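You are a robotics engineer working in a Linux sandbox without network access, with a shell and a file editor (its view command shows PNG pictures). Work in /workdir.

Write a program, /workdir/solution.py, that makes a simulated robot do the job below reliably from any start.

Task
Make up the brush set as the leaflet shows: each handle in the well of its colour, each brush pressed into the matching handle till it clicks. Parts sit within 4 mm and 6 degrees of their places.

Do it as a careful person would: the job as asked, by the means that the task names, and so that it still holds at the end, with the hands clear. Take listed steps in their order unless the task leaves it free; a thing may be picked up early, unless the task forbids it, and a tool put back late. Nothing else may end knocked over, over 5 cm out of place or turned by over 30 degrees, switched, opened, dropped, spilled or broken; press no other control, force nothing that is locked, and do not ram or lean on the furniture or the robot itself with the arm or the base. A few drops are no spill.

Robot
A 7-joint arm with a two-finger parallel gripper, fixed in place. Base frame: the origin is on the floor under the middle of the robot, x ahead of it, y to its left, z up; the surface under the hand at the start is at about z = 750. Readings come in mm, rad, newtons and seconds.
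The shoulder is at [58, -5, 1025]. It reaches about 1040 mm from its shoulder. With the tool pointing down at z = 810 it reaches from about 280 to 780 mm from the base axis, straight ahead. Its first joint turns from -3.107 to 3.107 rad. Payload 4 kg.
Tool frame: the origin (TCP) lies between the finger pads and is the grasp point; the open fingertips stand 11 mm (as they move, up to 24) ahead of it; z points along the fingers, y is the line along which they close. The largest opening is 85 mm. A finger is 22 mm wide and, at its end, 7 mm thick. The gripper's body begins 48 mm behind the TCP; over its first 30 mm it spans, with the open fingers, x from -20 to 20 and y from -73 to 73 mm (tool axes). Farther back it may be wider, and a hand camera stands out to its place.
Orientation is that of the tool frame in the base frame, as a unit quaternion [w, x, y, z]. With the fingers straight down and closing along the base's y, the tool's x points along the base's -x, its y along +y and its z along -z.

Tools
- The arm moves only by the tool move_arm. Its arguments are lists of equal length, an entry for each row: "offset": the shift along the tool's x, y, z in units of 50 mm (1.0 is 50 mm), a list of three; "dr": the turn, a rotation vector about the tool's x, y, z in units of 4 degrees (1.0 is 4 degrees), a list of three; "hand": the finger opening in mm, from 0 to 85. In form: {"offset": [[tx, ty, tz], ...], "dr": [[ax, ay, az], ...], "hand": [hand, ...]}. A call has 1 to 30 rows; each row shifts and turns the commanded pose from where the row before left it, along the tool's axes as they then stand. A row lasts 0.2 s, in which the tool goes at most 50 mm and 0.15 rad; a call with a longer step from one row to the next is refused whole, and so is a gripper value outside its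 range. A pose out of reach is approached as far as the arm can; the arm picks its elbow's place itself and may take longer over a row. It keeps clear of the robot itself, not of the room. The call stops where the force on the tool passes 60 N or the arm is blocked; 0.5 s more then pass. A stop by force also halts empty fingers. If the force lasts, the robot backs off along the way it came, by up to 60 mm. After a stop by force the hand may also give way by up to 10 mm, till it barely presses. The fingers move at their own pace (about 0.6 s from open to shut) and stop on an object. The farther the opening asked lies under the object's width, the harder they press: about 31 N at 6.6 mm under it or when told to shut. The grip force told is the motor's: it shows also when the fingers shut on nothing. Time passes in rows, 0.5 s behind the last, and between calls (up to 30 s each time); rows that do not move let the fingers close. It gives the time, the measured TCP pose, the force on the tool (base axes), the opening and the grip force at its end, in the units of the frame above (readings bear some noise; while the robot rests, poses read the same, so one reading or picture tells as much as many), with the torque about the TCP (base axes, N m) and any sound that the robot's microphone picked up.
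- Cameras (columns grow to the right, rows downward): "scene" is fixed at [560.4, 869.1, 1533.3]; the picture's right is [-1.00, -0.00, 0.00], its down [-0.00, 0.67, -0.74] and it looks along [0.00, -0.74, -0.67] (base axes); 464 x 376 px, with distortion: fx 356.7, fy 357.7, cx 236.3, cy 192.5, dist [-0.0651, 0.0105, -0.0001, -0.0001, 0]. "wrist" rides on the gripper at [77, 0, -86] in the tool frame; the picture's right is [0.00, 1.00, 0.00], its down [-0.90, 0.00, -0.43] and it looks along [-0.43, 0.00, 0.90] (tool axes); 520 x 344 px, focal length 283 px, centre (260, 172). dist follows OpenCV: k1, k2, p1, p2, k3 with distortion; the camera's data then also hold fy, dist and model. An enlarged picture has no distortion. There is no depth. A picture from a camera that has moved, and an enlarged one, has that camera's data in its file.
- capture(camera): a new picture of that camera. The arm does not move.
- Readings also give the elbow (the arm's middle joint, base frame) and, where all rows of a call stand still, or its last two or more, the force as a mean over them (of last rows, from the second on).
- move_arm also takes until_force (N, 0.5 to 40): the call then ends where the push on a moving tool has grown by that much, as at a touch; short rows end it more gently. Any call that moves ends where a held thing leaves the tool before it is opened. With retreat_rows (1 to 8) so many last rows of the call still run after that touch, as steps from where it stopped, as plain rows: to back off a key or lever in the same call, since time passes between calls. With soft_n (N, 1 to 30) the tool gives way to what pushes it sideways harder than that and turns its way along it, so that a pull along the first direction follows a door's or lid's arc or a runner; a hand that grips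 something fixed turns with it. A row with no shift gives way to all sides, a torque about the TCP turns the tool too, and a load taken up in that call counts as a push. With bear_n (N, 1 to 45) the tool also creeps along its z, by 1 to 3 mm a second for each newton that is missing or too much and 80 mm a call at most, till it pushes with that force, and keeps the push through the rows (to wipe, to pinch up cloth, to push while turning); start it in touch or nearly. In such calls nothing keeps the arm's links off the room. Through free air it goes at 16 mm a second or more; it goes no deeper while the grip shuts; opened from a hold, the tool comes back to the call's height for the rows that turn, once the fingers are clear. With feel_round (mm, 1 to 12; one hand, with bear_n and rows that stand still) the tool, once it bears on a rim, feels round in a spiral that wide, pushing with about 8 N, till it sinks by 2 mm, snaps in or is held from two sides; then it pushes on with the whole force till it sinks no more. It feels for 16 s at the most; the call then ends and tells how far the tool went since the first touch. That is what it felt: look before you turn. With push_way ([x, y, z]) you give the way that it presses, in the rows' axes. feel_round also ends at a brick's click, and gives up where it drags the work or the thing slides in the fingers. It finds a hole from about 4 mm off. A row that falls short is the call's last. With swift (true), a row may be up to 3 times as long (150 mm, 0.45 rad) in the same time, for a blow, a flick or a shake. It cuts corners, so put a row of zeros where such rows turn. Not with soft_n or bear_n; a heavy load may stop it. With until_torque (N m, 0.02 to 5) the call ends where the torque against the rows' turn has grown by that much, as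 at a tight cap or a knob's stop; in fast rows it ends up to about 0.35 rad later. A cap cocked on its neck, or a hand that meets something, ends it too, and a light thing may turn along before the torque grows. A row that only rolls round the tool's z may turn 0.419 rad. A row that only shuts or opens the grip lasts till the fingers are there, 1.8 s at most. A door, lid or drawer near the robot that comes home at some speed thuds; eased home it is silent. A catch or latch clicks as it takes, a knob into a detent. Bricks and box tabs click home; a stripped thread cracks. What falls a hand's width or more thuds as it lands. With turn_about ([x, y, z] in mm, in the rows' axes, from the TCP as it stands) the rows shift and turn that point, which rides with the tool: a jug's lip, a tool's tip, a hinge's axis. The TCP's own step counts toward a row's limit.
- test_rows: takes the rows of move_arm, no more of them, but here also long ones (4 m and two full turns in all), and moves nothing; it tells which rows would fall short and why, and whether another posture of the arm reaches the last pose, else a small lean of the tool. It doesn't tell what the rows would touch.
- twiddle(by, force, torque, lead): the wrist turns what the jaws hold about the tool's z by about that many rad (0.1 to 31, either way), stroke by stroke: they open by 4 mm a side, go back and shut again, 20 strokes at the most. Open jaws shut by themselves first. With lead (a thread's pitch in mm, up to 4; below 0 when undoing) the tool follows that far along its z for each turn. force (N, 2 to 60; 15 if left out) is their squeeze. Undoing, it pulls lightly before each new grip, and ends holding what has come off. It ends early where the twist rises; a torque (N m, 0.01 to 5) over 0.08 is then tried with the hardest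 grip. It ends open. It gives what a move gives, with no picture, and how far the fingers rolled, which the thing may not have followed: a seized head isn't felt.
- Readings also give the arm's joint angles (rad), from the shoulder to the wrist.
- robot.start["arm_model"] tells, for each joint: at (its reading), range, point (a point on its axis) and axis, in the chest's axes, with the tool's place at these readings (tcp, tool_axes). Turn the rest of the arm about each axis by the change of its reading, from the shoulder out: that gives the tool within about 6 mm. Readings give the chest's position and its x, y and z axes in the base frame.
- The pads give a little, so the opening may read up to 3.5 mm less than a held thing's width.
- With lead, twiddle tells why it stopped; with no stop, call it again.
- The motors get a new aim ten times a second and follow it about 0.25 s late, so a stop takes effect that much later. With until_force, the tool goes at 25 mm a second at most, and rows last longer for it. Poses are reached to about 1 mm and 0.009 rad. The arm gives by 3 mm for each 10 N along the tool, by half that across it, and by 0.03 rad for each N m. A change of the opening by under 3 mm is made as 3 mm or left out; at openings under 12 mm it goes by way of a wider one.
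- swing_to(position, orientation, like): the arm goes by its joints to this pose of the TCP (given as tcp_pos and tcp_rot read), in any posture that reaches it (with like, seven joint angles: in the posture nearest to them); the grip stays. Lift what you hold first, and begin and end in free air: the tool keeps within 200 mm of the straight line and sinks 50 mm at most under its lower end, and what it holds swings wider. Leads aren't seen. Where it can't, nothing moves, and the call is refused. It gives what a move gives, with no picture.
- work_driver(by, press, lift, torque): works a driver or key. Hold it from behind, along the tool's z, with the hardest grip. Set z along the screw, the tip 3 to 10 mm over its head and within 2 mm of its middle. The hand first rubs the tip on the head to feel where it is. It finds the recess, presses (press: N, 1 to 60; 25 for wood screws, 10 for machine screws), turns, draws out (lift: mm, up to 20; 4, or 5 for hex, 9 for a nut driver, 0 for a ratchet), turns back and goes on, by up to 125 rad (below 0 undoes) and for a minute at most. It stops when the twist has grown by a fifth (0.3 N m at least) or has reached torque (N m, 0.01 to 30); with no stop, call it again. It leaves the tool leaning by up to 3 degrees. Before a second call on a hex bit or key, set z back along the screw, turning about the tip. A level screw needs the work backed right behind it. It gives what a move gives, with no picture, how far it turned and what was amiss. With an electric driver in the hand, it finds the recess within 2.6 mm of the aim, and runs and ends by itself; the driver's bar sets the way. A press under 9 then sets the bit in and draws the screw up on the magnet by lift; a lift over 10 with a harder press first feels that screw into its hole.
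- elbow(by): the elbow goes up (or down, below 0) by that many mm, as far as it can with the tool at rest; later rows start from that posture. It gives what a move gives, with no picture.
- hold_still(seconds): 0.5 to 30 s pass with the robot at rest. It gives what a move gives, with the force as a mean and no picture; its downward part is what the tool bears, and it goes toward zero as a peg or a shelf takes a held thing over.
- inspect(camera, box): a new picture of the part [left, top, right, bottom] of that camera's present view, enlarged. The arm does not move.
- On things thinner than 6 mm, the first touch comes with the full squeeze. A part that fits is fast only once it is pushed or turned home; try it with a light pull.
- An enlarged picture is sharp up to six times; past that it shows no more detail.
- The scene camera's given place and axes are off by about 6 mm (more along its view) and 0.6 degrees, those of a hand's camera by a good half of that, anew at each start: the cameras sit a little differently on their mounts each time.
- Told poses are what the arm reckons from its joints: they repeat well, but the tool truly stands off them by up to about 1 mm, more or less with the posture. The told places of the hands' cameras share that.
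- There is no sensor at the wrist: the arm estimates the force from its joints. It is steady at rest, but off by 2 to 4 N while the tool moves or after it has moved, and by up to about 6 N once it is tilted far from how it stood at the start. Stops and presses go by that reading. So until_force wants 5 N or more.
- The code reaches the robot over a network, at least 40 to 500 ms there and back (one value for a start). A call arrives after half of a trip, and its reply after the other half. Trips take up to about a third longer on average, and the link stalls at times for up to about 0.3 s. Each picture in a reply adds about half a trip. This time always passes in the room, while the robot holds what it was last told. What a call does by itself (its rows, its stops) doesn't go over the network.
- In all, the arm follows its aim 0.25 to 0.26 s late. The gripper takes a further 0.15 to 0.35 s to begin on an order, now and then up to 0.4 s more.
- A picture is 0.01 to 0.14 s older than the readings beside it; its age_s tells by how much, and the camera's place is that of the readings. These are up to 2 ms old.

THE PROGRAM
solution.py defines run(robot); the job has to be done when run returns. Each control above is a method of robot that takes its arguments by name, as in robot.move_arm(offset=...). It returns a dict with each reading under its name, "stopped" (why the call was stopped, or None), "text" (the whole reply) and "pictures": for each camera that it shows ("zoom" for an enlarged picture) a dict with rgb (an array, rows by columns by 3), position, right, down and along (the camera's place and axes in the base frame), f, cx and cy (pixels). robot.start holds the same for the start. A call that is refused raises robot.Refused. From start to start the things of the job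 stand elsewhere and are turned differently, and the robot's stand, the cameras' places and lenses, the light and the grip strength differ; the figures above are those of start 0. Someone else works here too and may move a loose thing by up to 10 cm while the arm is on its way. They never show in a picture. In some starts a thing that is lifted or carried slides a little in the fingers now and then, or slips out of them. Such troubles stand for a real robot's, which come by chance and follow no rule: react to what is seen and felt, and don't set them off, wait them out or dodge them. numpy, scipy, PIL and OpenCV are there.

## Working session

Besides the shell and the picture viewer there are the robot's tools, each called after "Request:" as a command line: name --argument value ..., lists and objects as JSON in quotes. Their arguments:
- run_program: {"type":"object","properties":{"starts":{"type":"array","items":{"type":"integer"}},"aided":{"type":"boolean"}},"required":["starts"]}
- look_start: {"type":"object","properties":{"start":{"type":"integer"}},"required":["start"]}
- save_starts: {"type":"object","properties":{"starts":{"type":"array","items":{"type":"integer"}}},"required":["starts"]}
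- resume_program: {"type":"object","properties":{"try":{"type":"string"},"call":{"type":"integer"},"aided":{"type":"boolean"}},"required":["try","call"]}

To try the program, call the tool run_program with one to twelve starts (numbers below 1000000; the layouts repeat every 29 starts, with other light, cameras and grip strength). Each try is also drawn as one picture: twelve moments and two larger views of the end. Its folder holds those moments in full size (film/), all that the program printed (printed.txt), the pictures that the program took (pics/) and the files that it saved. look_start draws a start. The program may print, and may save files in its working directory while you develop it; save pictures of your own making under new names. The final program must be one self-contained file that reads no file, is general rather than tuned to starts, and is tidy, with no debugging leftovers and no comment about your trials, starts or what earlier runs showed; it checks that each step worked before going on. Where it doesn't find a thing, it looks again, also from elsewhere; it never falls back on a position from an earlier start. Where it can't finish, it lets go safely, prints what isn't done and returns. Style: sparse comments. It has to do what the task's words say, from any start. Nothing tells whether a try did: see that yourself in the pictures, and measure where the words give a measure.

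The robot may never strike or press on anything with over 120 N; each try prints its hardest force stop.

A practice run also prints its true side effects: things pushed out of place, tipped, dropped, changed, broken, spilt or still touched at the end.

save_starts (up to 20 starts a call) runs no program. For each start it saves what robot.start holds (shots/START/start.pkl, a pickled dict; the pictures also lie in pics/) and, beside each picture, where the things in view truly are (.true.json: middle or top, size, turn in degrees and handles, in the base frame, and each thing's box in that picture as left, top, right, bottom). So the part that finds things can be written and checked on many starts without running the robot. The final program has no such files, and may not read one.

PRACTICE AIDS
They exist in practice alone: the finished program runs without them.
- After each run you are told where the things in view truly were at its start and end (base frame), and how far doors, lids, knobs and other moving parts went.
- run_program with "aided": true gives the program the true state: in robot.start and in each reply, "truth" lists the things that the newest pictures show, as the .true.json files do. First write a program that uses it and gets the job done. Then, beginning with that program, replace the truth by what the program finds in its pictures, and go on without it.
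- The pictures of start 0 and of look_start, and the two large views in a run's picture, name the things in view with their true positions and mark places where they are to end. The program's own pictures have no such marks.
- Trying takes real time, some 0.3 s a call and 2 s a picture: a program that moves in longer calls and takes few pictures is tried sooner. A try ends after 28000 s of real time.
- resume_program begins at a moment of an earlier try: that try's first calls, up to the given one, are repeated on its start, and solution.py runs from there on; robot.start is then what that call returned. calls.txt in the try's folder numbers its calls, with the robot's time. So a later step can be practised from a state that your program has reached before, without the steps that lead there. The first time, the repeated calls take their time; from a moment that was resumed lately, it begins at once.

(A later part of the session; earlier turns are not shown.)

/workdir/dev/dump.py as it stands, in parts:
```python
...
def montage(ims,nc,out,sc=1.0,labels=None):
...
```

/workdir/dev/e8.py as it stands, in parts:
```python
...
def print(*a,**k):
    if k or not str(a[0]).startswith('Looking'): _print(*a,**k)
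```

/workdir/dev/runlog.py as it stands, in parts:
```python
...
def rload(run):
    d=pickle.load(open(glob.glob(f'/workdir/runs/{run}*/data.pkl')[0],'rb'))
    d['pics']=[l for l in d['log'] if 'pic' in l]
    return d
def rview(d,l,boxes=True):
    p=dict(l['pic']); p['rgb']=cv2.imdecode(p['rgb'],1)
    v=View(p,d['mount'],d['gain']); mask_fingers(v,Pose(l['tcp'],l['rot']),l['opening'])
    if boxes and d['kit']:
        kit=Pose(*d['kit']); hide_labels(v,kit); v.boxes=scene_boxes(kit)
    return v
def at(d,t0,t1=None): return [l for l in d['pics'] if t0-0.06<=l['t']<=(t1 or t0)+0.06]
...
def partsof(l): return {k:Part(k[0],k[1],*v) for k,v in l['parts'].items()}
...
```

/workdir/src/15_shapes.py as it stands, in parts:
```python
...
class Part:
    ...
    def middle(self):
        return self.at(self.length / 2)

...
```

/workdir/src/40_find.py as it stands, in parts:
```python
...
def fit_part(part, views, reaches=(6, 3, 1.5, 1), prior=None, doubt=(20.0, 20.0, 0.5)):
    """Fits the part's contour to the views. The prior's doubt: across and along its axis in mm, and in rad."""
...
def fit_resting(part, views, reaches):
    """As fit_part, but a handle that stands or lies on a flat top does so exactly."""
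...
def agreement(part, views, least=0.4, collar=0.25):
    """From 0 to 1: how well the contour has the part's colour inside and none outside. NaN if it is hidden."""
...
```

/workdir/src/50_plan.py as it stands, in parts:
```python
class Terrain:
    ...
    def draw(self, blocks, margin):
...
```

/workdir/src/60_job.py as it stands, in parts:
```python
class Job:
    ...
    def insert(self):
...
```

```bash
cd /workdir && cat src/50_plan.py; sed -n 1,250p src/60_job.py
```

```text
class Terrain:
    """Height maps in the kit frame of all that the hand has to keep clear of, one for each margin."""

    MARGINS = (1.5, 3.0, 5.0, 8.0, 12.0)
    ORIGIN, SHAPE = vec(-720, -760), (900, 1520)

    def __init__(self, kit, boxes, parts):
        self.kit = kit
        blocks = [(kit.into(box.lid), 0.0) for box in boxes + [Box(kit, *BACKDROP)]]
        blocks += [(kit.into(part.rings(slab, 16)), 0.6) for part in parts for slab in part.slabs]
        self.maps = [self.draw(blocks, margin) for margin in self.MARGINS]

    def draw(self, blocks, margin):
        heights = np.zeros(self.SHAPE, np.float32)
        tops = [points[:, 2].max() + rise * margin for points, rise in blocks]
        for index in np.argsort(tops):
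            hull = cv2.convexHull((blocks[index][0][:, :2] - self.ORIGIN)[:, ::-1].round().astype(np.int32))
            cv2.fillConvexPoly(heights, hull, tops[index])
            cv2.polylines(heights, [hull], True, tops[index], int(2 * margin))
        return heights

    def gaps(self, points, level=-1):
        """The height of each point over what is under it."""
        local = self.kit.into(points)
        row, col = (np.clip(local[..., k] - self.ORIGIN[k] + 0.5, 0, self.SHAPE[k] - 1).astype(int) for k in (0, 1))
        return local[..., 2] - self.maps[level][row, col]

    def margins(self, places, rots, skin):
        """For each pose of the hand, the widest margin that it keeps; 0 for none."""
        kept, alive = np.zeros(len(places)), np.arange(len(places))
        points = places[:, None] + skin @ rots.transpose(0, 2, 1)
        for level, margin in enumerate(self.MARGINS):
            alive = alive[self.gaps(points[alive], level).min(1, initial=99) > min(margin - 1.5, 1.5)]
            kept[alive] = margin
        return kept


@dataclass
class Plan:
    merit: float
    held: Part
    pose: Pose
    opening: float
    target: Part


def seat(kit, brush, colour):
    """The part as it is to end."""
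    height = WELL_FLOOR + (HANDLE_LENGTH - PLUG_LENGTH if brush else 0)
    return Part(brush, colour, kit.out([WELL_X, well_y(colour), height]), UP)


def grip_merit(held):
    """How well the pads have a part that lies so in the tool frame; None if not at all."""
    x, _, z = held.at(np.arange(held.length)).T
    if ((z < held.radius * abs(held.axis[0]) - 40) & (abs(x) < 24 + held.radius)).any():
        return None
    x, _, z = held.at(np.arange(*((COLLAR[0][0], COLLAR[1][0]) if held.grasp == "collar" else held.body))).T
    tip = finger_tip(held.width)
    inset = np.min([11 - abs(x), tip - z, z - tip + 37], 0)
    chord = (inset > 1).sum()
    return min(chord, 26) / 8 + min(inset.max(), 8) / 3 if inset.max() >= 3 and chord >= 7 else None


def holds(part, angles, best_angle):
    """Ways to have the part in the hand, with merits. At angles from 0 to 90 its foot is on the camera's side."""
    places = (18.5,) if part.grasp == "collar" else (100, 90, 80, 70) if part.brush else (57, 50, 43, 35, 24, 13)
    for angle, place, depth in product(angles, places, (5, 11, 16, 19, 20.5, 22, 23.5, 25)):
        axis = vec(-np.sin(np.radians(angle)), 0, -np.cos(np.radians(angle)))
        held = replace(part, foot=depth * UP - place * axis, axis=axis)
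        if merit := grip_merit(held):
            yield merit - abs(abs(angle) - best_angle) / 20 - abs(place - places[0]) / 60, held


def spare_holds(part):
    """For a part whose sides are hemmed in: a brush by its collar, a handle by its ends."""
    if part.brush:
        yield from holds(replace(part, grasp="collar"), np.outer((1, -1), (75, 90, 105, 120, 135)).flat, 90)
    for sign, x, z in () if part.brush else product((1, -1), (0, -4, 4, -7, 7), (9, 11, 13)):
        held = replace(part, foot=vec(x, -sign * part.length / 2, z), axis=vec(0, sign, 0), grasp="ends")
        yield grip_merit(held) - 2, held


def stances(held, part, opening, terrain, arm, like=None):
    """Poses of the hand that have the held part where the part is, with their merits, best first."""
    side = across(held.axis)[0]
    own = np.array([np.cross(side, held.axis), side, held.axis])
    rolls = np.radians(np.arange(0, 360, 5))
    sides = np.column_stack([np.cos(rolls), np.sin(rolls)]) @ across(part.axis)
    rots = np.stack([np.cross(sides, part.axis), sides, 0 * sides + part.axis], -1) @ own
    places = part.foot - rots @ held.foot
    slack = np.minimum(arm.slack(places, rots), arm.slack(places + 90 * UP, rots))
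    usable = (slack > 10) & (rots[:, 2, 2] < -0.33) & (abs(rots[:, 2, 1]) < 0.6)
    places, rots, slack = places[usable], rots[usable], slack[usable]
    margins = terrain.margins(places, rots, hand_skin(opening, held.width))
    merits = np.interp(margins, terrain.MARGINS, (-6, -3, -1.3, -0.4, 0)) - 2 * abs(rots[:, 2, 1])
    merits -= np.interp(slack, (10, 40, 90), (2.5, 0.5, 0))
    if like is not None:
        merits -= 0.1 * np.linalg.norm(rots - like, axis=(1, 2))
    return [(merits[i], Pose(places[i], rots[i])) for i in np.argsort(-merits) if margins[i]]


def plans(part, ways, targets, terrain, arm, least):
    """Plans with at least that merit to take the part to one of the targets, best first."""
    found = []
    for merit, held in sorted(ways, key=lambda way: -way[0]):
        if merit < max([least] + [plan.merit - 0.2 for plan in found]):
            break
        picks = [(worth - penalty, pose, held.width + extra) for extra, penalty in ((15, 0), (9, 1.5))
                 for worth, pose in stances(held, part, held.width + extra, terrain, arm, arm.aim.rot)]
        for target in targets if picks else ():
            places = stances(held, target, held.width + RELEASE, terrain, arm)
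            if places:
                found += [Plan(merit + places[0][0] + worth, held, pose, opening, target) for worth, pose, opening in picks]
                break
    return sorted((plan for plan in found if plan.merit > least), key=lambda plan: -plan.merit)


def parking_spots(part, upright, terrain, arm):
    """The part at free, flat spots near the robot, lying with its foot away from it or upright; roomiest first."""
    spots = []
    room = np.mgrid[-50:51:6, -50:51:6, 0:1].reshape(3, -1).T
    for x, y in product(range(-400, -80, 20), range(-300, 301, 20)):
        middle = terrain.kit.out([x, y, 0])
        outward = (middle - arm.shoulder) * [1, 1, 0]
        axis = UP if upright else -unit(outward)
        ground = middle + np.outer([-0.5, 0, 0.5], axis * [1, 1, 0]) * part.length
        gaps = terrain.gaps(ground[:, None] + room, 0)
        uneven = abs(gaps - gaps[1, len(room) // 2]) > 1
        clear = np.min(np.broadcast_to(np.linalg.norm(room, axis=1), uneven.shape)[uneven], initial=70)
        floor = middle - gaps[1, len(room) // 2] * UP
        if floor[2] < TABLE_Z + BOARD_TOP + 5 and clear > part.radius + 10:
            foot = floor if upright else floor + part.radius * UP - axis * part.length / 2
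            spots.append((clear - abs(np.linalg.norm(outward) - 520) / 8, replace(part, foot=foot, axis=axis)))
    return [spot for _, spot in sorted(spots, key=lambda entry: -entry[0])[:12:3]]


class Job:
    ORDER = [(brush, colour) for brush in (False, True) for colour in range(6)]
    TRIES = 8

    def __init__(self, robot):
        self.robot = robot
        self.arm = Arm(robot)
        camera = View(robot.start["pictures"]["wrist"]).camera
        self.eye = Pose(self.arm.pose.into(camera.pos), self.arm.pose.rot.T @ camera.rot)
        self.mount, self.gain = np.zeros(6), np.ones(3)
        self.kit, self.boxes = None, []
        self.parts, self.held = {}, None
        self.seated, self.secured, self.parked = set(), set(), set()
        self.tries, self.doubts = Counter(), Counter()

    # Looking

    def view(self, picture):
        view = View(picture, self.mount, self.gain)
        view.boxes = self.boxes
        mask_fingers(view, self.arm.pose, self.arm.opening)
        if self.boxes:
            view.hide(self.kit.out([[LABEL_X + x, y, STAND_TOP] for x in (-12, 12) for y in (-134, 134)]))
        dbg_picture(self, picture)
        return view

    def look(self):
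        return self.view(self.robot.capture(camera="wrist")["pictures"]["wrist"])

    def zoom(self, wide, points, margin=10.0):
        """An enlarged picture of the points and what is round them."""
        uv = np.clip(wide.project(points), 0, wide.size)
        extent = (np.ptp(uv, axis=0) + 2 * margin * wide.scale(points.mean(0))) / wide.size
        half = np.clip(extent.max(), 1 / 6, 1) * wide.size / 2
        middle = np.clip((uv.min(0) + uv.max(0)) / 2, half, wide.size - half)
        box = np.round([*(middle - half), *(middle + half)]).astype(int).tolist()
        return self.view(self.robot.inspect(camera="wrist", box=box)["pictures"]["zoom"])

    def facing(self, target, rot, distance):
        """The pose from which the camera has the target a little above its picture's middle."""
        ray = rot @ self.eye.rot @ unit(vec(0, -0.12, 1))
        return Pose(target - distance * ray - rot @ self.eye.pos, rot)

    def overhead(self, x, y, yaw=0.0):
        """A pose high over that place of the kit, leaning outward as far as the reach asks."""
        place = self.kit.out([x, y, 240])
        bearing = heading(place - self.arm.shoulder)
        rots = [aimed(bearing, lean) @ turn(UP * (bearing - self.kit.yaw - yaw + 0.15)) for lean in np.arange(0, 0.7, 0.08)]
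        return Pose(place, next((rot for rot in rots if self.arm.slack(place, rot) > 30), rots[-1]))

    def views_from(self, poses):
        views = []
        for pose in poses:
            if self.travel(pose) or self.go_home() and self.travel(pose):
                views.append(self.look())
        return views

    def spot_stand(self):
        """A rough kit frame from either camera; the arm draws back if neither shows the stand."""
        for _ in range(3):
            for camera in ("scene", "wrist"):
                score, kit = find_stand(View(self.robot.capture(camera=camera)["pictures"][camera]))
                if score > 0.6:
                    return kit
            self.arm.shift(60 * UP - 80 * unit(self.arm.aim.pos * [1, 1, 0]))
        raise Trouble("the stand is nowhere in sight")

    def stand_views(self):
        """Views of the stand from several sides; the one that shows it best corrects the kit frame."""
        views, best = [], 0.5
        for lean, yaw in np.radians(((35, 170), (25, 105), (25, 50), (32, 8), (8, 8))):
            rot = aimed(self.kit.yaw, lean) @ turn(UP * yaw)
            for view in self.views_from([self.facing(self.kit.out(STAND_TOP * UP), rot, 280)]):
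                score, kit = match_stand(view, self.kit.pos, self.kit.yaw + np.radians(np.arange(-3, 4)), 120, 2.0)
                if score > best:
                    best, self.kit = score, kit
                views.append(view)
        return views

    def find_kit(self):
        """Sets the kit frame, the hand camera's corrections and the kit's fixed bodies."""
        for _ in range(3):
            self.kit = self.spot_stand()
            self.go_home()
            views = self.stand_views()
            with suppress(Trouble):
                self.mount, self.kit = calibrate(views, self.kit)
                break
        else:
            raise Trouble("the stand can't be measured")
        self.gain = white_balance(views, self.kit)
        self.boxes = [Box(self.kit, *box) for box in (BOARD, *RACKS, STAND)]
        dbg("kit", self.kit.pos.round(1), self.mount.round(3), self.gain.round(2))

    def survey(self):
        """Finds all loose parts; for those that don't show, it looks again from other sides."""
        self.parts = {key: self.parts[key] for key in self.seated}
        self.parked.clear()
        wanted = [key for key in self.ORDER if key not in self.seated]
        cells = self.kit.out(np.moveaxis(np.mgrid[-520:115:5, -560:480:5, 4:135:5], 0, -1))
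        views, found = [], {}
        for stations in SURVEYS:
            views += self.views_from(self.overhead(*station) for station in stations)
            if len(self.boxes) == 4 and (carton := find_carton(views, self.kit)):
                self.boxes.append(carton)
            for view, part in product(views, self.parts.values()):
                view.hide(part.rings([(0, part.radius), (part.length, part.radius)], grow=3))
            found = find_parts(views, cells, wanted)
            if len(found) == len(wanted):
                break
        self.parts.update(found)
        dbg("survey", len(views), [(p.name, self.kit.into(p.foot).round().tolist(), p.axis.round(1).tolist()) for p in found.values()])

    # Moving

    def terrain(self, *without):
        parts = [part for key, part in self.parts.items() if key not in without]
        return Terrain(self.kit, self.boxes, parts)

    def skin(self):
        hand = hand_skin(round(self.arm.opening), round(max(self.arm.hand, self.arm.opening)))
        return np.vstack([hand, self.held.skin]) if self.held else hand

    def route(self, goal, winding, terrain, room):
        """Straight up, over all that is in the way with so much room, and straight down to the goal."""
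        poses = [self.arm.aim] + between(self.arm.aim, goal, winding, 40.0, arc=True)
        skin = self.skin()
        heights = np.array([pose.pos[2] + max(0, room - terrain.gaps(pose.out(skin)).min()) for pose in poses])
        heights = ndimage.maximum_filter1d(heights, 3)
        heights = np.minimum(np.maximum.accumulate(heights), np.maximum.accumulate(heights[::-1])[::-1])
        over = [pose.at_height(height) for pose, height in zip(poses, heights)]
        stops = [self.arm.aim, over[0], *over, over[-1], goal]
        step = 22.0 if self.held else 45.0
        return [pose for start, end in zip(stops, stops[1:]) for pose in between(start, end, step=step)]

    def travel(self, goal, then=()):
        """Goes to the goal, if the arm can, and could go on from there through the further poses."""
        terrain = self.terrain()
        for room, choice in product((25 if self.held else 12, 12), range(2)):
            path = self.route(goal, self.arm.windings(goal)[choice], terrain, room)
            if self.arm.can_follow(path + list(then)):
                if self.arm.sweep(path):
                    return True
                if self.arm.stopped != OUT_OF_REACH:
                    raise Trouble(self.arm.stopped)
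        dbg("no way", goal.pos.round(), self.arm.slack(goal.pos, goal.rot))
        return False

    def go_home(self):
        """High over the near side of the board, in a posture that has room to all sides."""
        bearing = heading(self.kit.out([-100, 0, 0]) - self.arm.shoulder)
        home = Pose(self.arm.shoulder + turn(UP * bearing) @ vec(400, 0, 55), aimed(bearing - 1, 0))
        free = self.arm.aim.pos[2] > home.pos[2] - 60 and self.kit.into(self.arm.aim.pos)[0] < -150
        if not (free or self.travel(home)):
            if not self.arm.sweep(self.route(Pose(home.pos, self.arm.aim.rot), 0, self.terrain(), 25)):
                self.arm.shift(120 * UP)
        return self.arm.swing(home, [float(bearing), 0.2, 0.0, 1.5, 0.0, 1.4, np.pi - 1])

    def reach_any(self, options):
        """Goes to the first goal that the arm can get to, if need be by way of the home posture; gives its index."""
        for attempt in range(2):
            for index, (goal, *then) in enumerate(options):
                if self.travel(goal, then):
                    return index
            if options and not attempt:
                self.go_home()
        raise Trouble("no way to get there")

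    def above(self, pose, least):
        """The pose raised until the hand is clear of everything, and at least so far."""
        gap = self.terrain().gaps(pose.out(self.skin())).min()
        return pose.moved(UP * max(least, 12 - gap))

    # Taking

    def sight_room(self, held):
        """How far under its foot the camera still sees, up to the height at which the hand hovers."""
        rays = self.eye.into(held.at(-np.arange(HOVER + 1)))
        return (rays[:, 1] / rays[:, 2] > -0.53).sum() - 1

    def direct_plans(self, part, least):
        ways = [way for way in holds(part, range(10, 71, 10), 30) if self.sight_room(way[1]) >= 10]
        return plans(part, ways, [seat(self.kit, *part.key)], self.terrain(part.key), self.arm, least)

    def parking_plans(self, part, least, *without):
        terrain = self.terrain(part.key, *without)
        upright = not part.brush and part.axis[2] > 0.95
        angles = (15, 30, 45) if upright else [sign * angle for angle in range(45, 136, 15) for sign in (1, -1)]
        ways = list(holds(part, angles, 30) if upright else chain(holds(part, angles, 90), spare_holds(part)))
        return plans(part, ways, parking_spots(part, upright, terrain, self.arm), terrain, self.arm, least)

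    def blockers(self, part, least):
        """The loose neighbours that keep the hand from the part, those first that do so alone."""
        near = [key for key, other in self.parts.items() if key != part.key and key not in self.seated
                and other.distance(part.middle) < 160]
        near.sort(key=lambda key: self.parts[key].distance(part.middle))
        if not near or not self.parking_plans(part, least, *near):
            return []
        return sorted(near[:5], key=lambda key: not self.parking_plans(part, least, key))

    def examine(self, part, options):
        """Measures the part from beside and from above one of the poses that would take it."""
        self.arm.grip(85.0)
        routes = []
        for plan in options[:8]:
            over = self.above(plan.pose, 70)
            sides = [self.above(over.moved(side * plan.pose.rot[:, 1]), 0) for side in (-70, 70)]
            side = max(sides, key=lambda pose: min(self.arm.slack(pose.pos, pose.rot), 30) - pose.pos[2] / 3
                       - np.linalg.norm(pose.pos - self.arm.aim.pos) / 20)
            routes.append((side, over, plan.pose))
        over = routes[self.reach_any(routes)][1]
        wides = [self.look()]
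        zooms = [self.zoom(wides[0], part.skin)]
        self.travel(over)
        wides.append(self.look())
        zooms.append(self.zoom(wides[1], part.skin))
        part = fit_resting(fit_part(part, wides, (12, 8, 4)), zooms, (4, 2, 1, 1))
        score = agreement(part, zooms)
        dbg("examine", part.name, score, part.gap(self.parts[part.key]), dbg_truth(self, part))
        if not score > 0.5:
            raise Trouble(f"the {part.name} is not where it was")
        self.parts[part.key] = part if part.brush else right_way_round(part, zooms)
        self.check_neighbours(wides)

    def check_neighbours(self, views):
        for key, part in self.parts.items():
            if key not in self.seated and agreement(part, views) < 0.15 and self.doubts[key] < 2:
                self.parts[key] = fit_resting(fit_part(part, views, (15, 10, 6)), views, (4, 2, 1))
                dbg("neighbour", part.name, part.gap(self.parts[key]), agreement(self.parts[key], views), dbg_truth(self, self.parts[key]))
                if not (agreement(self.parts[key], views) > 0.65 and part.gap(self.parts[key]) < 25):
                    self.doubts[key] += 1
                    self.parts[key] = part
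                    raise Trouble(f"the {part.name} has moved")

    def take(self, key, planner, least):
        """Picks the part up by the planner's best plan; gives the plan, or None if none has the least merit."""
        options = planner(self.parts[key], least)
        for _ in range(3):
            if not options:
                return None
            self.examine(self.parts[key], options)
            options = planner(self.parts[key], least - 1)
            near = [plan for plan in options if np.linalg.norm(plan.pose.rot - self.arm.aim.rot) < 0.6
                    and plan.merit > options[0].merit - 1.5]
            options = near or options
            if near:
                break
        if not options:
```

```bash
cd /workdir && sed -n 251,540p src/60_job.py; cat dev/dbg.py
```

```text
            return None
        part = self.parts[key]
        self.arm.grip(options[0].opening)
        options = [plan for plan in options if plan.opening == self.arm.hand][:8]
        plan = options[self.reach_any([(self.above(plan.pose, 25), plan.pose) for plan in options])]
        dbg("plan", part.name, round(plan.merit, 1), plan.held.foot.round(), plan.held.axis.round(2), plan.opening, plan.held.grasp)
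        if not self.arm.home_in(self.above(plan.pose, 25)):
            raise Trouble(f"the hand does not get over the {part.name}")
        self.arm.shift(UP * (plan.pose.pos[2] - self.arm.pose.pos[2]), 5.0, until_force=8)
        if self.arm.pose.pos[2] > plan.pose.pos[2] + 3:
            raise Trouble(f"the hand met something beside the {part.name}")
        self.arm.grip(0.0)
        if not -5 < self.arm.opening - plan.held.width < 3:
            raise Trouble(f"the fingers missed the {part.name}")
        held = part.into(self.arm.pose)
        axis = plan.held.axis if plan.held.grasp == "ends" else unit(held.axis * [1, 0, 1])
        self.held = replace(plan.held, foot=held.middle * [1, 0, 1] - axis * held.length / 2, axis=axis)
        del self.parts[key]
        if not self.arm.shift(20 * UP, 5.0, until_force=15):
            raise Trouble(f"the {part.name} did not come away")
        return plan

    # Putting down

    def held_view(self, wide, points, margin):
        """An enlarged view for the held part, without its glossy top, the ragged sides of bristles, or its twin."""
        view, part = self.zoom(wide, points, margin), self.held.out(self.arm.pose)
        view.tint[(view.tint < PLAIN) & (view.tint != part.colour)] = PLAIN
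        view.hide(part.rings([(part.length - 8, part.radius), (part.length + 15, part.radius)]))
        for side in (-1, 1) if part.brush else ():
            strip = part.rings([(BRISTLES[0] - 5, 0.4 * part.radius), (part.length, 0.4 * part.radius)])
            view.hide(strip + side * part.radius * self.arm.pose.rot[:, 1])
        if part.brush and (False, part.colour) in self.seated:
            view.hide(seat(self.kit, False, part.colour).rings(HANDLE_RINGS, grow=1.5))
        return view

    def measure_held(self, wide):
        """Measures the part in the fingers anew; it may have slid or swung."""
        part = self.held.out(self.arm.pose)
        views = [self.held_view(wide, part.skin, 25)]
        guesses = [self.held.slid(slide, swing).out(self.arm.pose)
                   for slide, swing in product(range(-24, 25, 3), np.arange(-0.6, 0.61, 0.06))]
        guesses.sort(key=lambda guess: guess.gap(part) / 300 - agreement(guess, views, 0, 1.0))
        views.append(self.held_view(wide, guesses[0].rings([(0, 10), (30, 10)]), 4))
        fits = [fit_part(guess, views, reaches, part, (4.0, 10.0, 0.2))
                for guess in guesses[:5] for reaches in ((1, 1, 1), (3, 1.5, 1, 1))]
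        fitted = max(fits, key=lambda fit: snugness(fit, views[1]) - fit.gap(part) / 200)
        unmoved = fit_part(fitted, views, (1, 1, 1), part, (1.5, 1.5, 0.04))
        dbg("held", round(agreement(fitted, views, 0), 2), (fitted.into(self.arm.pose).foot - self.held.foot).round(1), round(snugness(fitted, views[1]), 2), round(snugness(unmoved, views[1]), 2), dbg_truth(self, fitted))
        if unmoved.gap(part) < 4 and snugness(unmoved, views[1]) > snugness(fitted, views[1]) - 0.1:
            fitted = unmoved
        if agreement(fitted, views, 0) < 0.2:
            raise Trouble(f"the {part.name} does not show in the hand")
        self.held = fitted.into(self.arm.pose)

    def measure_mouth(self, wide):
        """The middle of the opening that the held part is to enter."""
        handle = seat(self.kit, False, self.held.colour)
        if not self.held.brush:
            return handle.at(STAND_TOP - WELL_FLOOR)
        close = self.zoom(wide, handle.rings([(HANDLE_LENGTH, 15)]), 12)
        handle = fit_part(handle, [close], (3, 1.5, 1, 1), doubt=(0.8, 1.3, 0.01))
        dbg("socket", (handle.at(70) - seat(self.kit, *handle.key).at(70)).round(1), agreement(handle, [close], 0), dbg_truth(self, handle))
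        if agreement(handle, [wide]) < 0.1:
            self.seated.discard(handle.key)
            raise Trouble(f"the {handle.name} is not in its well")
        return handle.at(HANDLE_LENGTH)

    def lined_up(self, point):
        """The pose, as near as can be to the present one, that has the held part upright with its foot at the point."""
        rot = turn(np.cross(self.arm.aim.rot @ self.held.axis, UP)) @ self.arm.aim.rot
        return Pose(point - rot @ self.held.foot, rot)

    def deliveries(self, target):
        """The best poses that have the held part at the target."""
        options = stances(self.held, target, self.held.width + RELEASE, self.terrain(), self.arm, self.arm.aim.rot)
        return [pose for _, pose in options[:8]]

    def draw_near(self, target):
        """Brings the held part low in front of its place, so that it is not carried along over the stand."""
        shift = self.kit.out([-100, well_y(target.colour), BOARD_TOP + 28]) - target.foot
        for pose in self.deliveries(target):
            if self.travel(self.above(pose.moved(shift), 0), (pose.moved(60 * UP), pose)):
                break
        self.expect_held()

    def carry(self, target, lift):
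        """Takes the held part to so far above the target, the last bit by feel. False if it touches something."""
        routes = [(pose.moved((lift + 20) * UP), pose) for pose in self.deliveries(target)]
        self.arm.home_in(routes[self.reach_any(routes)][0], 2.0)
        return self.arm.shift(-20 * UP, 5.0, until_force=7)

    def foot_height(self):
        return self.arm.pose.out(self.held.foot)[2]

    def hover(self, target, depth):
        """Brings the held part over its place and measures it there; gives the picture."""
        for _ in range(3):
            planned = self.held
            if not self.carry(target, depth + max(self.sight_room(planned), 8)):
                self.arm.shift(15 * UP)
            self.expect_held()
            wide = self.look()
            self.measure_held(wide)
            if self.held.gap(planned) < 6:
                break
        return wide

    def enter(self, mouth, depth):
        """Lowers the held part into the opening by feel. False, and clear again, if it lands on the rim."""
        if not self.arm.home_in(self.lined_up(mouth + 5 * UP), tip=self.held.foot):
            return False
        dbg("aligned", (self.arm.pose.out(self.held.foot) - mouth).round(1), (self.arm.pose.rot @ self.held.axis).round(3))
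        self.arm.shift(UP * (mouth[2] - depth - 0.5 - self.foot_height()), 3.0, until_force=7)
        dbg("pushed", round(mouth[2] - self.foot_height(), 1), self.arm.force, bool(self.arm.stopped))
        self.expect_held()
        if mouth[2] - self.foot_height() > 0.55 * depth:
            return True
        self.arm.shift(UP * (mouth[2] + 7 - self.foot_height()))
        return False

    def press(self):
        """Presses the brush on, harder each time, until it clicks."""
        start = self.foot_height()
        for force in PRESSES:
            if not self.arm.clicked and self.foot_height() > start - 10:
                self.arm.shift(-(force + 4) * UP, 2.0, until_force=force)
                dbg("press", round(start - self.foot_height(), 1), self.arm.force, self.arm.clicked, force)
                if not self.arm.clicked:
                    self.expect_held()
        return self.arm.clicked

    def insert(self):
        target = seat(self.kit, *self.held.key)
        depth = PLUG_LENGTH if target.brush else STAND_TOP - WELL_FLOOR
        self.draw_near(target)
        self.arm.clicked = False
        for nudges in NUDGES:
            mouth = self.measure_mouth(self.hover(target, depth))
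            ahead = unit(self.arm.aim.rot[:, 2] * [1, 1, 0])
            entered = any(self.enter(mouth + far * ahead + side * np.cross(UP, ahead), depth) for far, side in nudges)
            if entered and (not target.brush or self.press()):
                return
        raise Trouble(f"the {target.name} would not go in")

    def holding(self):
        return bool(self.held) and self.arm.opening > self.held.width - 5

    def expect_held(self):
        if not self.holding():
            raise Trouble(f"the {self.held.name} slipped out")

    def let_go(self, part):
        """Opens the fingers round the part that now rests as given, and rises clear of it."""
        self.arm.line(self.arm.aim.at_height(max(self.arm.aim.pos[2], self.arm.pose.pos[2])))
        self.arm.grip(self.held.width + RELEASE)
        self.parts[part.key], self.held = replace(part, grasp="body"), None
        self.arm.line(self.above(self.arm.aim, 25), 10.0)

    def in_place(self, key, wide):
        """False if the part is seen not to stand in its place."""
        wanted = seat(self.kit, *key)
        views = [self.zoom(wide, wanted.skin)]
        part = fit_part(wanted, views, (6, 3, 1.5, 1), doubt=(0.7, 2.0, 0.05))
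        score = agreement(part, views)
        dbg("confirm", wanted.name, score, (part.foot - wanted.foot).round(1), part.axis.round(3), dbg_truth(self, part))
        return np.isnan(score) or score > 0.35 and abs(part.foot[2] - wanted.foot[2]) < 5

    def set_down(self, spot):
        if self.carry(spot, 0):
            self.arm.shift(-10 * UP, 2.0, until_force=6)
        self.let_go(spot)

    def park(self, key, least):
        """Lays the part on a free spot; False if there is no way with the least merit."""
        if plan := self.take(key, self.parking_plans, least):
            self.set_down(plan.target)
            self.parked.add(key)
        return bool(plan)

    def place(self, key, least):
        """Puts the part in its place; False if there is no way with the least merit."""
        if plan := self.take(key, self.direct_plans, least):
            self.insert()
            self.let_go(plan.target)
            if not (self.arm.clicked or self.in_place(key, self.look())):
                raise Trouble(f"the {plan.target.name} is not in its place")
            self.seated.add(key)
        return bool(plan)

    # The job

    def could_roll_off(self, part):
        """Whether the part lies on the board so near its edge that a small roll would take it over."""
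        board, centre = Box(self.kit, *BOARD), part.at(part.length / 2 + 4 * part.brush)
        height = centre[2] - part.radius - self.kit.pos[2]
        beside = centre + np.outer([-ROLL, ROLL], np.cross(part.axis, UP))
        return abs(part.axis[2]) < 0.15 and abs(height - BOARD_TOP) < 5 and board.top_at(beside).min() < board.lid[0, 2] - 1

    def secure(self):
        """Lays what could roll off the board on a safe spot."""
        for key in [key for key, part in self.parts.items() if key not in self.secured and self.could_roll_off(part)]:
            dbg("secure", self.parts[key].name)
            self.secured.add(key)
            self.park(key, FAIR_MERIT - 3)

    def advance(self, key):
        """Brings the part to its place, or else lays it or a neighbour where it can be taken better."""
        name = Part(*key, UP, UP).name
        if key not in self.parts:
            self.tries[key] += 2
            raise Trouble(f"the {name} is not in sight")
        for least in (-np.inf,) if key in self.parked else (FAIR_MERIT, -np.inf):
            if self.place(key, least) or self.park(key, least):
                return
            if any(self.park(blocker, least) for blocker in self.blockers(self.parts[key], least)):
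                return
        self.tries[key] += 1
        raise Trouble(f"no way to take the {name}")

    def free_hand(self):
        """Sets down what is held, on a free spot or else right below, and rises with open fingers."""
        if self.holding():
            upright = not self.held.brush and self.held.axis[2] < -0.6
            for spot in parking_spots(self.held, upright, self.terrain(), self.arm):
                with suppress(Trouble):
                    if self.holding():
                        self.set_down(spot)
        if self.holding():
            self.arm.shift(UP * (TABLE_Z - self.arm.aim.pos[2]), 10.0, until_force=7)
        self.held = None
        self.arm.grip(min(85.0, self.arm.opening + 12))
        self.arm.line(self.above(self.arm.aim, 40), 15.0)
        self.arm.grip(85.0)

    def next_key(self):
        return next((key for key in self.ORDER if key not in self.seated and self.tries[key] < self.TRIES
                     and (not key[0] or (False, key[1]) in self.seated)), None)

    def assemble(self):
        self.survey()
        settled = True
        while key := self.next_key():
            self.tries[key] += 1
            try:
                if not settled:
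                    self.free_hand()
                    self.survey()
                settled = True
                self.secure()
                self.advance(key)
            except (Trouble, self.robot.Refused) as trouble:
                print("Looking again:", trouble)
                dbg("TROUBLE", trouble)
                settled = False

    def review(self):
        """The parts that show in their places when the stand is seen from the front."""
        self.arm.grip(85.0)
        rots = [aimed(self.kit.yaw, np.radians(lean)) @ turn(UP * 0.15) for lean in (25, 35, 15)]
        self.reach_any([[self.facing(self.kit.out([WELL_X, 0, 100]), rot, 330)] for rot in rots])
        wide = self.look()
        tops = [key for key in sorted(self.seated) if key[0] or (True, key[1]) not in self.seated]
        return self.seated - {key for key in tops if not self.in_place(key, wide)}

    def work(self):
        self.find_kit()
        try:
            self.assemble()
        finally:
            self.free_hand()
        self.seated = self.review()
        self.go_home()


def run(robot):
    job = Job(robot)
    try:
        job.work()
    except (Trouble, robot.Refused) as trouble:
        print("Giving up:", trouble)
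    dbg_end(job)
    undone = [Part(*key, UP, UP).name for key in job.ORDER if key not in job.seated]
    print("Not in place: " + ", ".join(undone) if undone else "The brush set is made up.")
import pickle as _pk, os as _os, time as _time
_LOG=[]; _STATE={'truth':{}, 't':0}
def dbg(*a):
    with open('log.txt','a') as f: print('%6.1f'%_STATE['t'],*[round(x,2) if isinstance(x,float) else x for x in a],file=f)
    _LOG.append(dict(note=a[0]))
def dbg_reply(arm,reply):
    _STATE['t']=reply['t']
    if reply['stopped'] or 'heard' in reply['text'] or 'short' in reply['text']:
        dbg('  reply',reply['stopped'],[l for l in reply['text'].split('\n') if 'heard' in l or 'short' in l][:2],arm.pose.pos.round(),arm.force)
def dbg_picture(job,picture):
    _LOG.append(dict(pic={k:(cv2.imencode('.png',v)[1] if k=='rgb' else v) for k,v in picture.items()},tcp=job.arm.pose.pos,rot=job.arm.pose.rot,opening=job.arm.opening,t=_STATE['t'],truth=dict(_STATE['truth']),
        held=job.held and (job.held.key,job.held.foot,job.held.axis),parts={k:(p.foot,p.axis) for k,p in job.parts.items()}))
def dbg_truth(job,part):
    t=_STATE['truth'].get(COLOURS[part.colour]+(' tube brush' if part.brush else ' brush handle'))
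    return '' if t is None else 'err %s tilt %.0f/%d'%((part.middle-t['centre']).round(1),np.degrees(np.arccos(np.clip(part.axis[2],-1,1))),t['tilt'])
def dbg_end(job):
    _pk.dump(dict(log=_LOG,mount=job.mount,gain=job.gain,kit=job.kit and (job.kit.pos,job.kit.rot)),open('data.pkl','wb'))
class _Spy:
    def __init__(s,r): s.r=r
    def __getattr__(s,n):
        f=getattr(s.r,n)
        if n not in('capture','inspect'): return f
        def g(**k):
            o=f(**k)
            if n=='capture': _STATE['truth']={}
            _STATE['truth'].update({t['name']:t for t in o.get('truth',[])}); return o
        return g
_run=run
def run(robot):
    t=_time.process_time()
    try: _run(_Spy(robot))
    finally: dbg('cpu',_time.process_time()-t)
def dbg_sync(arm):
    e=arm.pose.pos-arm.aim.pos; r=rotvec(arm.pose.rot@arm.aim.rot.T)
    with open('sync.txt','a') as f: print('%6.1f'%_STATE['t'],arm.aim.pos.round(),e.round(1),r.round(3),arm.joints.round(2),arm.stopped[:20],file=f)
```

```bash
cd /workdir && ls runs | grep 021; cat dev/runlog.py; python3 dev/runlog.py 021_start86 100 620 | cut -c1-260 | head -90
```

```text
021_start104
021_start108
021_start109
021_start110
021_start111
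021_start65
021_start72
021_start86
021_start87
021_start89
021_start92
021_start99
from env import *
def rload(run):
    d=pickle.load(open(glob.glob(f'/workdir/runs/{run}*/data.pkl')[0],'rb'))
    d['pics']=[l for l in d['log'] if 'pic' in l]
    return d
def rview(d,l,boxes=True):
    p=dict(l['pic']); p['rgb']=cv2.imdecode(p['rgb'],1)
    v=View(p,d['mount'],d['gain']); mask_fingers(v,Pose(l['tcp'],l['rot']),l['opening'])
    if boxes and d['kit']:
        kit=Pose(*d['kit']); hide_labels(v,kit); v.boxes=scene_boxes(kit)
    return v
def at(d,t0,t1=None): return [l for l in d['pics'] if t0-0.06<=l['t']<=(t1 or t0)+0.06]
def heldof(l):
    k,f,a=l['held']; return Part(k[0],k[1],f,a).out(Pose(l['tcp'],l['rot']))
def partsof(l): return {k:Part(k[0],k[1],*v) for k,v in l['parts'].items()}
if __name__=='__main__':
    d=rload(sys.argv[1]); L=at(d,float(sys.argv[2]),float(sys.argv[3])); ims=[]
    for l in L:
        v=rview(d,l); P=list(partsof(l).values())+([heldof(l)] if l['held'] else [])
        ims.append(draw(v,P))
        if 'm' in sys.argv[4:]: ims.append(draw(v,P,True))
    n=len(ims); nc=2 if n<=4 else 3 if n<=9 else 4
    montage(ims,nc,'/workdir/tmp/m.png',min(1,1500/520/nc),[l['t'] for l in L for _ in range(len(ims)//len(L))])
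```

```bash
cd /workdir && cut -c1-420 runs/021_start86/log.txt | head -50; python3 dev/runlog.py 021_start86 210 221
```

```text
  30.5 kit [729.4 130.5 749.5] [ 0.432 -0.234  0.529  0.001  0.001 -0.004] [1.   1.   1.01]
  76.2 survey 11 [('red handle', [-246.0, -42.0, 12.0], [-0.0, 0.0, 1.0]), ('yellow brush', [-129.0, -217.0, 15.0], [-0.0, -0.0, 1.0]), ('purple handle', [-192.0, 17.0, 12.0], [-0.0, -0.0, 1.0]), ('blue brush', [-2.0, -398.0, 17.0], [-0.9, 0.5, -0.0]), ('blue handle', [-247.0, 279.0, 12.0], [-0.0, 0.0, 1.0]), ('green handle', [-215.0, -115.0, 12.0], [-0.0, -0.0, 1.0]), ('yellow handle', [-192.0, 334.0, 8.0], [-0.0, 0
 104.0 examine red handle 0.95 0.55 err [-0.4  0.4 -0.6] tilt 0/0
 110.1 plan red handle 5.9 [28.  0. 54.] [-0.5   0.   -0.87] 33.0 body
 131.4 held 0.87 [-0.2  0.4 -1.4] 0.91 0.89 err [ 0.7 -0.3  0.4] tilt 2/0
 135.3 aligned [ 0.3 -0.2  5.2] [-0.004  0.001  1.   ]
 138.4 pushed 25.7 [1.2 1.7 0.5] False
 143.0 confirm red handle 0.91 [ 0.1  0.1 -0.3] [-0.     0.002  1.   ] err [-0.5  0.7 -0.8] tilt 0/0
 162.9 examine orange handle 0.83 4.82 err [-0.5 -0.3 -0.8] tilt 45/45
 175.4 examine orange handle 0.83 0.73 err [-0.2  0.2 -0.9] tilt 45/45
 182.5 plan orange handle 3.5 [35.  0. 19.] [-1.  0. -0.] 33.0 body
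 206.3   reply stopped in row 4: the force on the tool changed by as much as was asked; the commanded pose now lies on the row's line, as far along as the tool got [] [349. 431. 777.] [0.4 1.2 0. ]
 220.2 examine orange handle 0.54 21.25 err [ -2.7  -1.8 -13.6] tilt 77/90
 220.2 TROUBLE no way to take the orange handle
 328.9 survey 20 [('purple handle', [-192.0, 17.0, 12.0], [-0.0, -0.0, 1.0]), ('green handle', [-215.0, -115.0, 12.0], [-0.0, 0.0, 1.0]), ('red brush', [-65.0, -217.0, 15.0], [-0.0, -0.0, 1.0]), ('yellow brush', [-130.0, -217.0, 15.0], [-0.0, -0.0, 1.0]), ('orange brush', [-195.0, -282.0, 14.0], [-0.0, 0.0, 1.0]), ('blue handle', [-247.0, 278.0, 12.0], [-0.0, 0.0, 1.0]), ('blue brush', [-2.0, -398.0, 16.0], [-0.9, 0.
 361.0 examine orange handle 0.71 23.59 err [-0.7  0.3 -0.6] tilt 90/90
 377.1 examine orange handle 0.56 13.27 err [-1.7  2.5 -5.1] tilt 103/90
 388.7 examine orange handle 0.75 13.11 err [-0.4  0.9 -0.5] tilt 90/90
 394.9 plan orange handle 4.1 [57.  0. 19.] [-1.  0. -0.] 33.0 body
 408.4   reply stopped in row 3: the force on the tool changed by as much as was asked; the commanded pose now lies on the row's line, as far along as the tool got [] [338. 412. 777.] [ 1.3  1.2 -1.3]
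 423.1 examine orange handle 0.48 28.06 err [ -4.2   3.6 -12.5] tilt 67/90
 423.1 TROUBLE the orange handle is not where it was
 524.9 survey 20 [('purple handle', [-192.0, 17.0, 12.0], [-0.0, -0.0, 1.0]), ('green handle', [-215.0, -115.0, 12.0], [-0.0, -0.0, 1.0]), ('red brush', [-65.0, -218.0, 15.0], [0.0, -0.0, 1.0]), ('orange brush', [-195.0, -282.0, 14.0], [-0.0, 0.0, 1.0]), ('blue handle', [-247.0, 278.0, 12.0], [-0.0, 0.0, 1.0]), ('yellow handle', [-192.0, 334.0, 8.0], [0.0, 0.7, 0.7]), ('yellow brush', [-130.0, -218.0, 15.0], [-0.0, -
 553.7 examine orange handle 0.76 22.77 err [-0.7 -0.3 -0.8] tilt 90/90
 570.2 examine orange handle 0.66 0.64 err [-0.5  0.3 -0.5] tilt 90/90
 576.3 plan orange handle 2.2 [54.  0. 40.] [-0.94  0.   -0.34] 33.0 body
 600.8 held 0.91 [-0.3  0.5  1. ] 0.87 0.88 err [ 0.8  1.3 -0.4] tilt 1/0
 607.4 aligned [ 0.3 -0.3  5.4] [-0.003 -0.005  1.   ]
 610.4 pushed 25.6 [-1.2  0.8 -0.3] False
 614.6 confirm orange handle 0.91 [ 0.  -0.6 -0.2] [0.015 0.006 1.   ] err [-0.1  1.1 -0.8] tilt 1/0
 631.8 examine yellow handle 0.95 0.79 err [-0.3  0.  -0.1] tilt 46/46
 638.3 plan yellow handle 3.7 [37.  0. 38.] [-0.87  0.   -0.5 ] 33.0 body
 662.3 held 0.86 [-0.5  0.1  1.3] 0.89 0.9 err [-0.8  0.  -0.3] tilt 2/0
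 667.6 aligned [-0.2  0.1  4.7] [-0.005 -0.001  1.   ]
 670.7 pushed 26.0 [-0.5  1.5  2.1] False
 675.5 confirm yellow handle 0.91 [-0.3 -0.5 -1.9] [0.017 0.015 1.   ] err [ 0.7  0.5 -2.4] tilt 1/0
 687.9 examine green handle 0.9 0.21 err [-0.   0.5 -0.6] tilt 0/0
 693.7 plan green handle 5.9 [28.  0. 54.] [-0.5   0.   -0.87] 33.0 body
 712.5 held 0.87 [-1.2 -0.3  2. ] 0.85 0.86 err [ 0.1  1.6 -2.6] tilt 1/0
 716.5 aligned [-0.2 -0.1  5. ] [-0.001  0.004  1.   ]
 719.6 pushed 25.6 [ 2.   1.5 -0.2] False
 724.1 confirm green handle 0.91 [-0.2 -0.3 -0.6] [0.006 0.014 1.   ] err [-0.5  0.7 -1.1] tilt 1/0
 736.5 examine blue handle 0.94 0.73 err [-0.3  0.  -0.5] tilt 0/0
 742.8 plan blue handle 5.9 [28.  0. 54.] [-0.5   0.   -0.87] 33.0 body
 763.1 held 0.86 [-0.6  0.1  1. ] 0.88 0.9 err [-0.1  1.1 -0.7] tilt 0/0
 769.8 aligned [ 0.7 -0.3  4.8] [0.    0.006 1.   ]
 772.9 pushed 26.1 [-1.8  0.8  0.3] False
 777.4 confirm blue handle 0.91 [ 0.3 -0.4 -0.6] [0.006 0.004 1.   ] err [ 0.1  1.3 -1.1] tilt 0/0
 789.4 examine purple handle 0.95 0.22 err [-0.2  0.5 -0.5] tilt 0/0
 796.7 plan purple handle 5.7 [28.  0. 54.] [-0.5   0.   -0.87] 33.0 body
```

View /workdir/tmp/m.png

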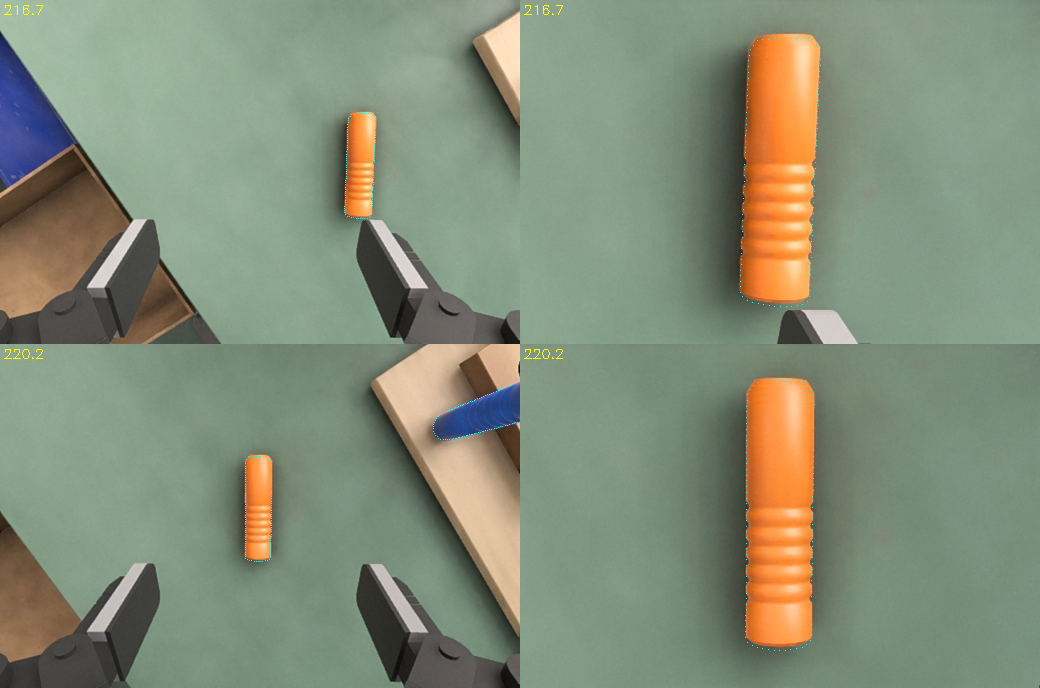

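```bash
cd /workdir && cat > tmp/f86.py <<'EOF'
import sys; sys.path.insert(0,'/workdir/dev')
from runlog import *
d=rload('021_start86')
for t0,t1 in ((216,221),(372,378),(419,424)):
    L=at(d,t0,t1); V=[rview(d,l) for l in L]
    print([l['t'] for l in L], [l['truth'].get('orange brush handle',{}).get('centre') for l in L])
    part=partsof(L[0])[(False,1)]
    wides,zooms=V[0::2],V[1::2]
    print('prior',part.middle.round(1),part.axis.round(2),[round(agreement(part,[v]),2) for v in V])
    p=fit_part(part,wides,(12,8,4)); print('wide',p.middle.round(1),p.axis.round(2),agreement(p,zooms))
    q=fit_resting(p,zooms,(4,2,1,1)); print('zoom',q.middle.round(1),q.axis.round(2),agreement(q,zooms))
    q=fit_resting(part,zooms,(4,2,1,1)); print('zoom only',q.middle.round(1),q.axis.round(2),agreement(q,zooms))
    ims=[draw(v,[p],m) for v in V for m in (False,True)]
    if t0==216: montage(ims,4,'/workdir/tmp/m.png',0.75,[l['t'] for l in L for _ in range(2)])
EOF
python3 tmp/f86.py
```

```text
[216.7, 216.7, 220.2, 220.2] [[350.0, 430.0, 759.0], [350.0, 430.0, 759.0], [350.0, 430.0, 759.0], [350.0, 430.0, 759.0]]
prior [349.1 430.1 758.5] [-0.55 -0.84  0.  ] [np.float64(0.46), np.float64(0.52), np.float64(0.58), np.float64(0.84)]
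wide [348.2 429.7 740.5] [-0.53 -0.84  0.14] 0.4051863857374392
zoom [347.3 428.2 745.4] [-0.51 -0.83  0.22] 0.5427298501417578
zoom only [349.6 431.  758.3] [-0.55 -0.84  0.  ] 0.6863157894736841
[373.5, 373.5, 377.1, 377.1] [[350.0, 430.0, 759.0], [350.0, 430.0, 759.0], [350.0, 430.0, 759.0], [350.0, 430.0, 759.0]]
prior [349.3 430.3 758.4] [-0.55 -0.84  0.  ] [np.float64(0.79), np.float64(0.6), np.float64(0.41), np.float64(0.76)]
wide [346.  435.  744.9] [-0.63 -0.63 -0.46] 0.40330417881438285
zoom [348.3 432.5 753.9] [-0.6  -0.77 -0.22] 0.5572619569986836
zoom only [349.5 431.  758.7] [-0.55 -0.84 -0.  ] 0.7096092925026398
[419.4, 419.4, 423.1, 423.1] [[350.0, 430.0, 759.0], [350.0, 430.0, 759.0], [350.0, 430.0, 759.0], [350.0, 430.0, 759.0]]
prior [349.1 430.1 758.5] [-0.55 -0.84  0.  ] [np.float64(0.78), np.float64(0.78), np.float64(0.43), np.float64(0.54)]
wide [341.5 434.2 734.5] [-0.54 -0.84  0.03] 0.43693322341302554
zoom [345.8 433.6 746.5] [-0.36 -0.84  0.4 ] 0.47810365608678185
zoom only [349.4 430.2 758.6] [-0.55 -0.84  0.  ] 0.6934229880226939
```

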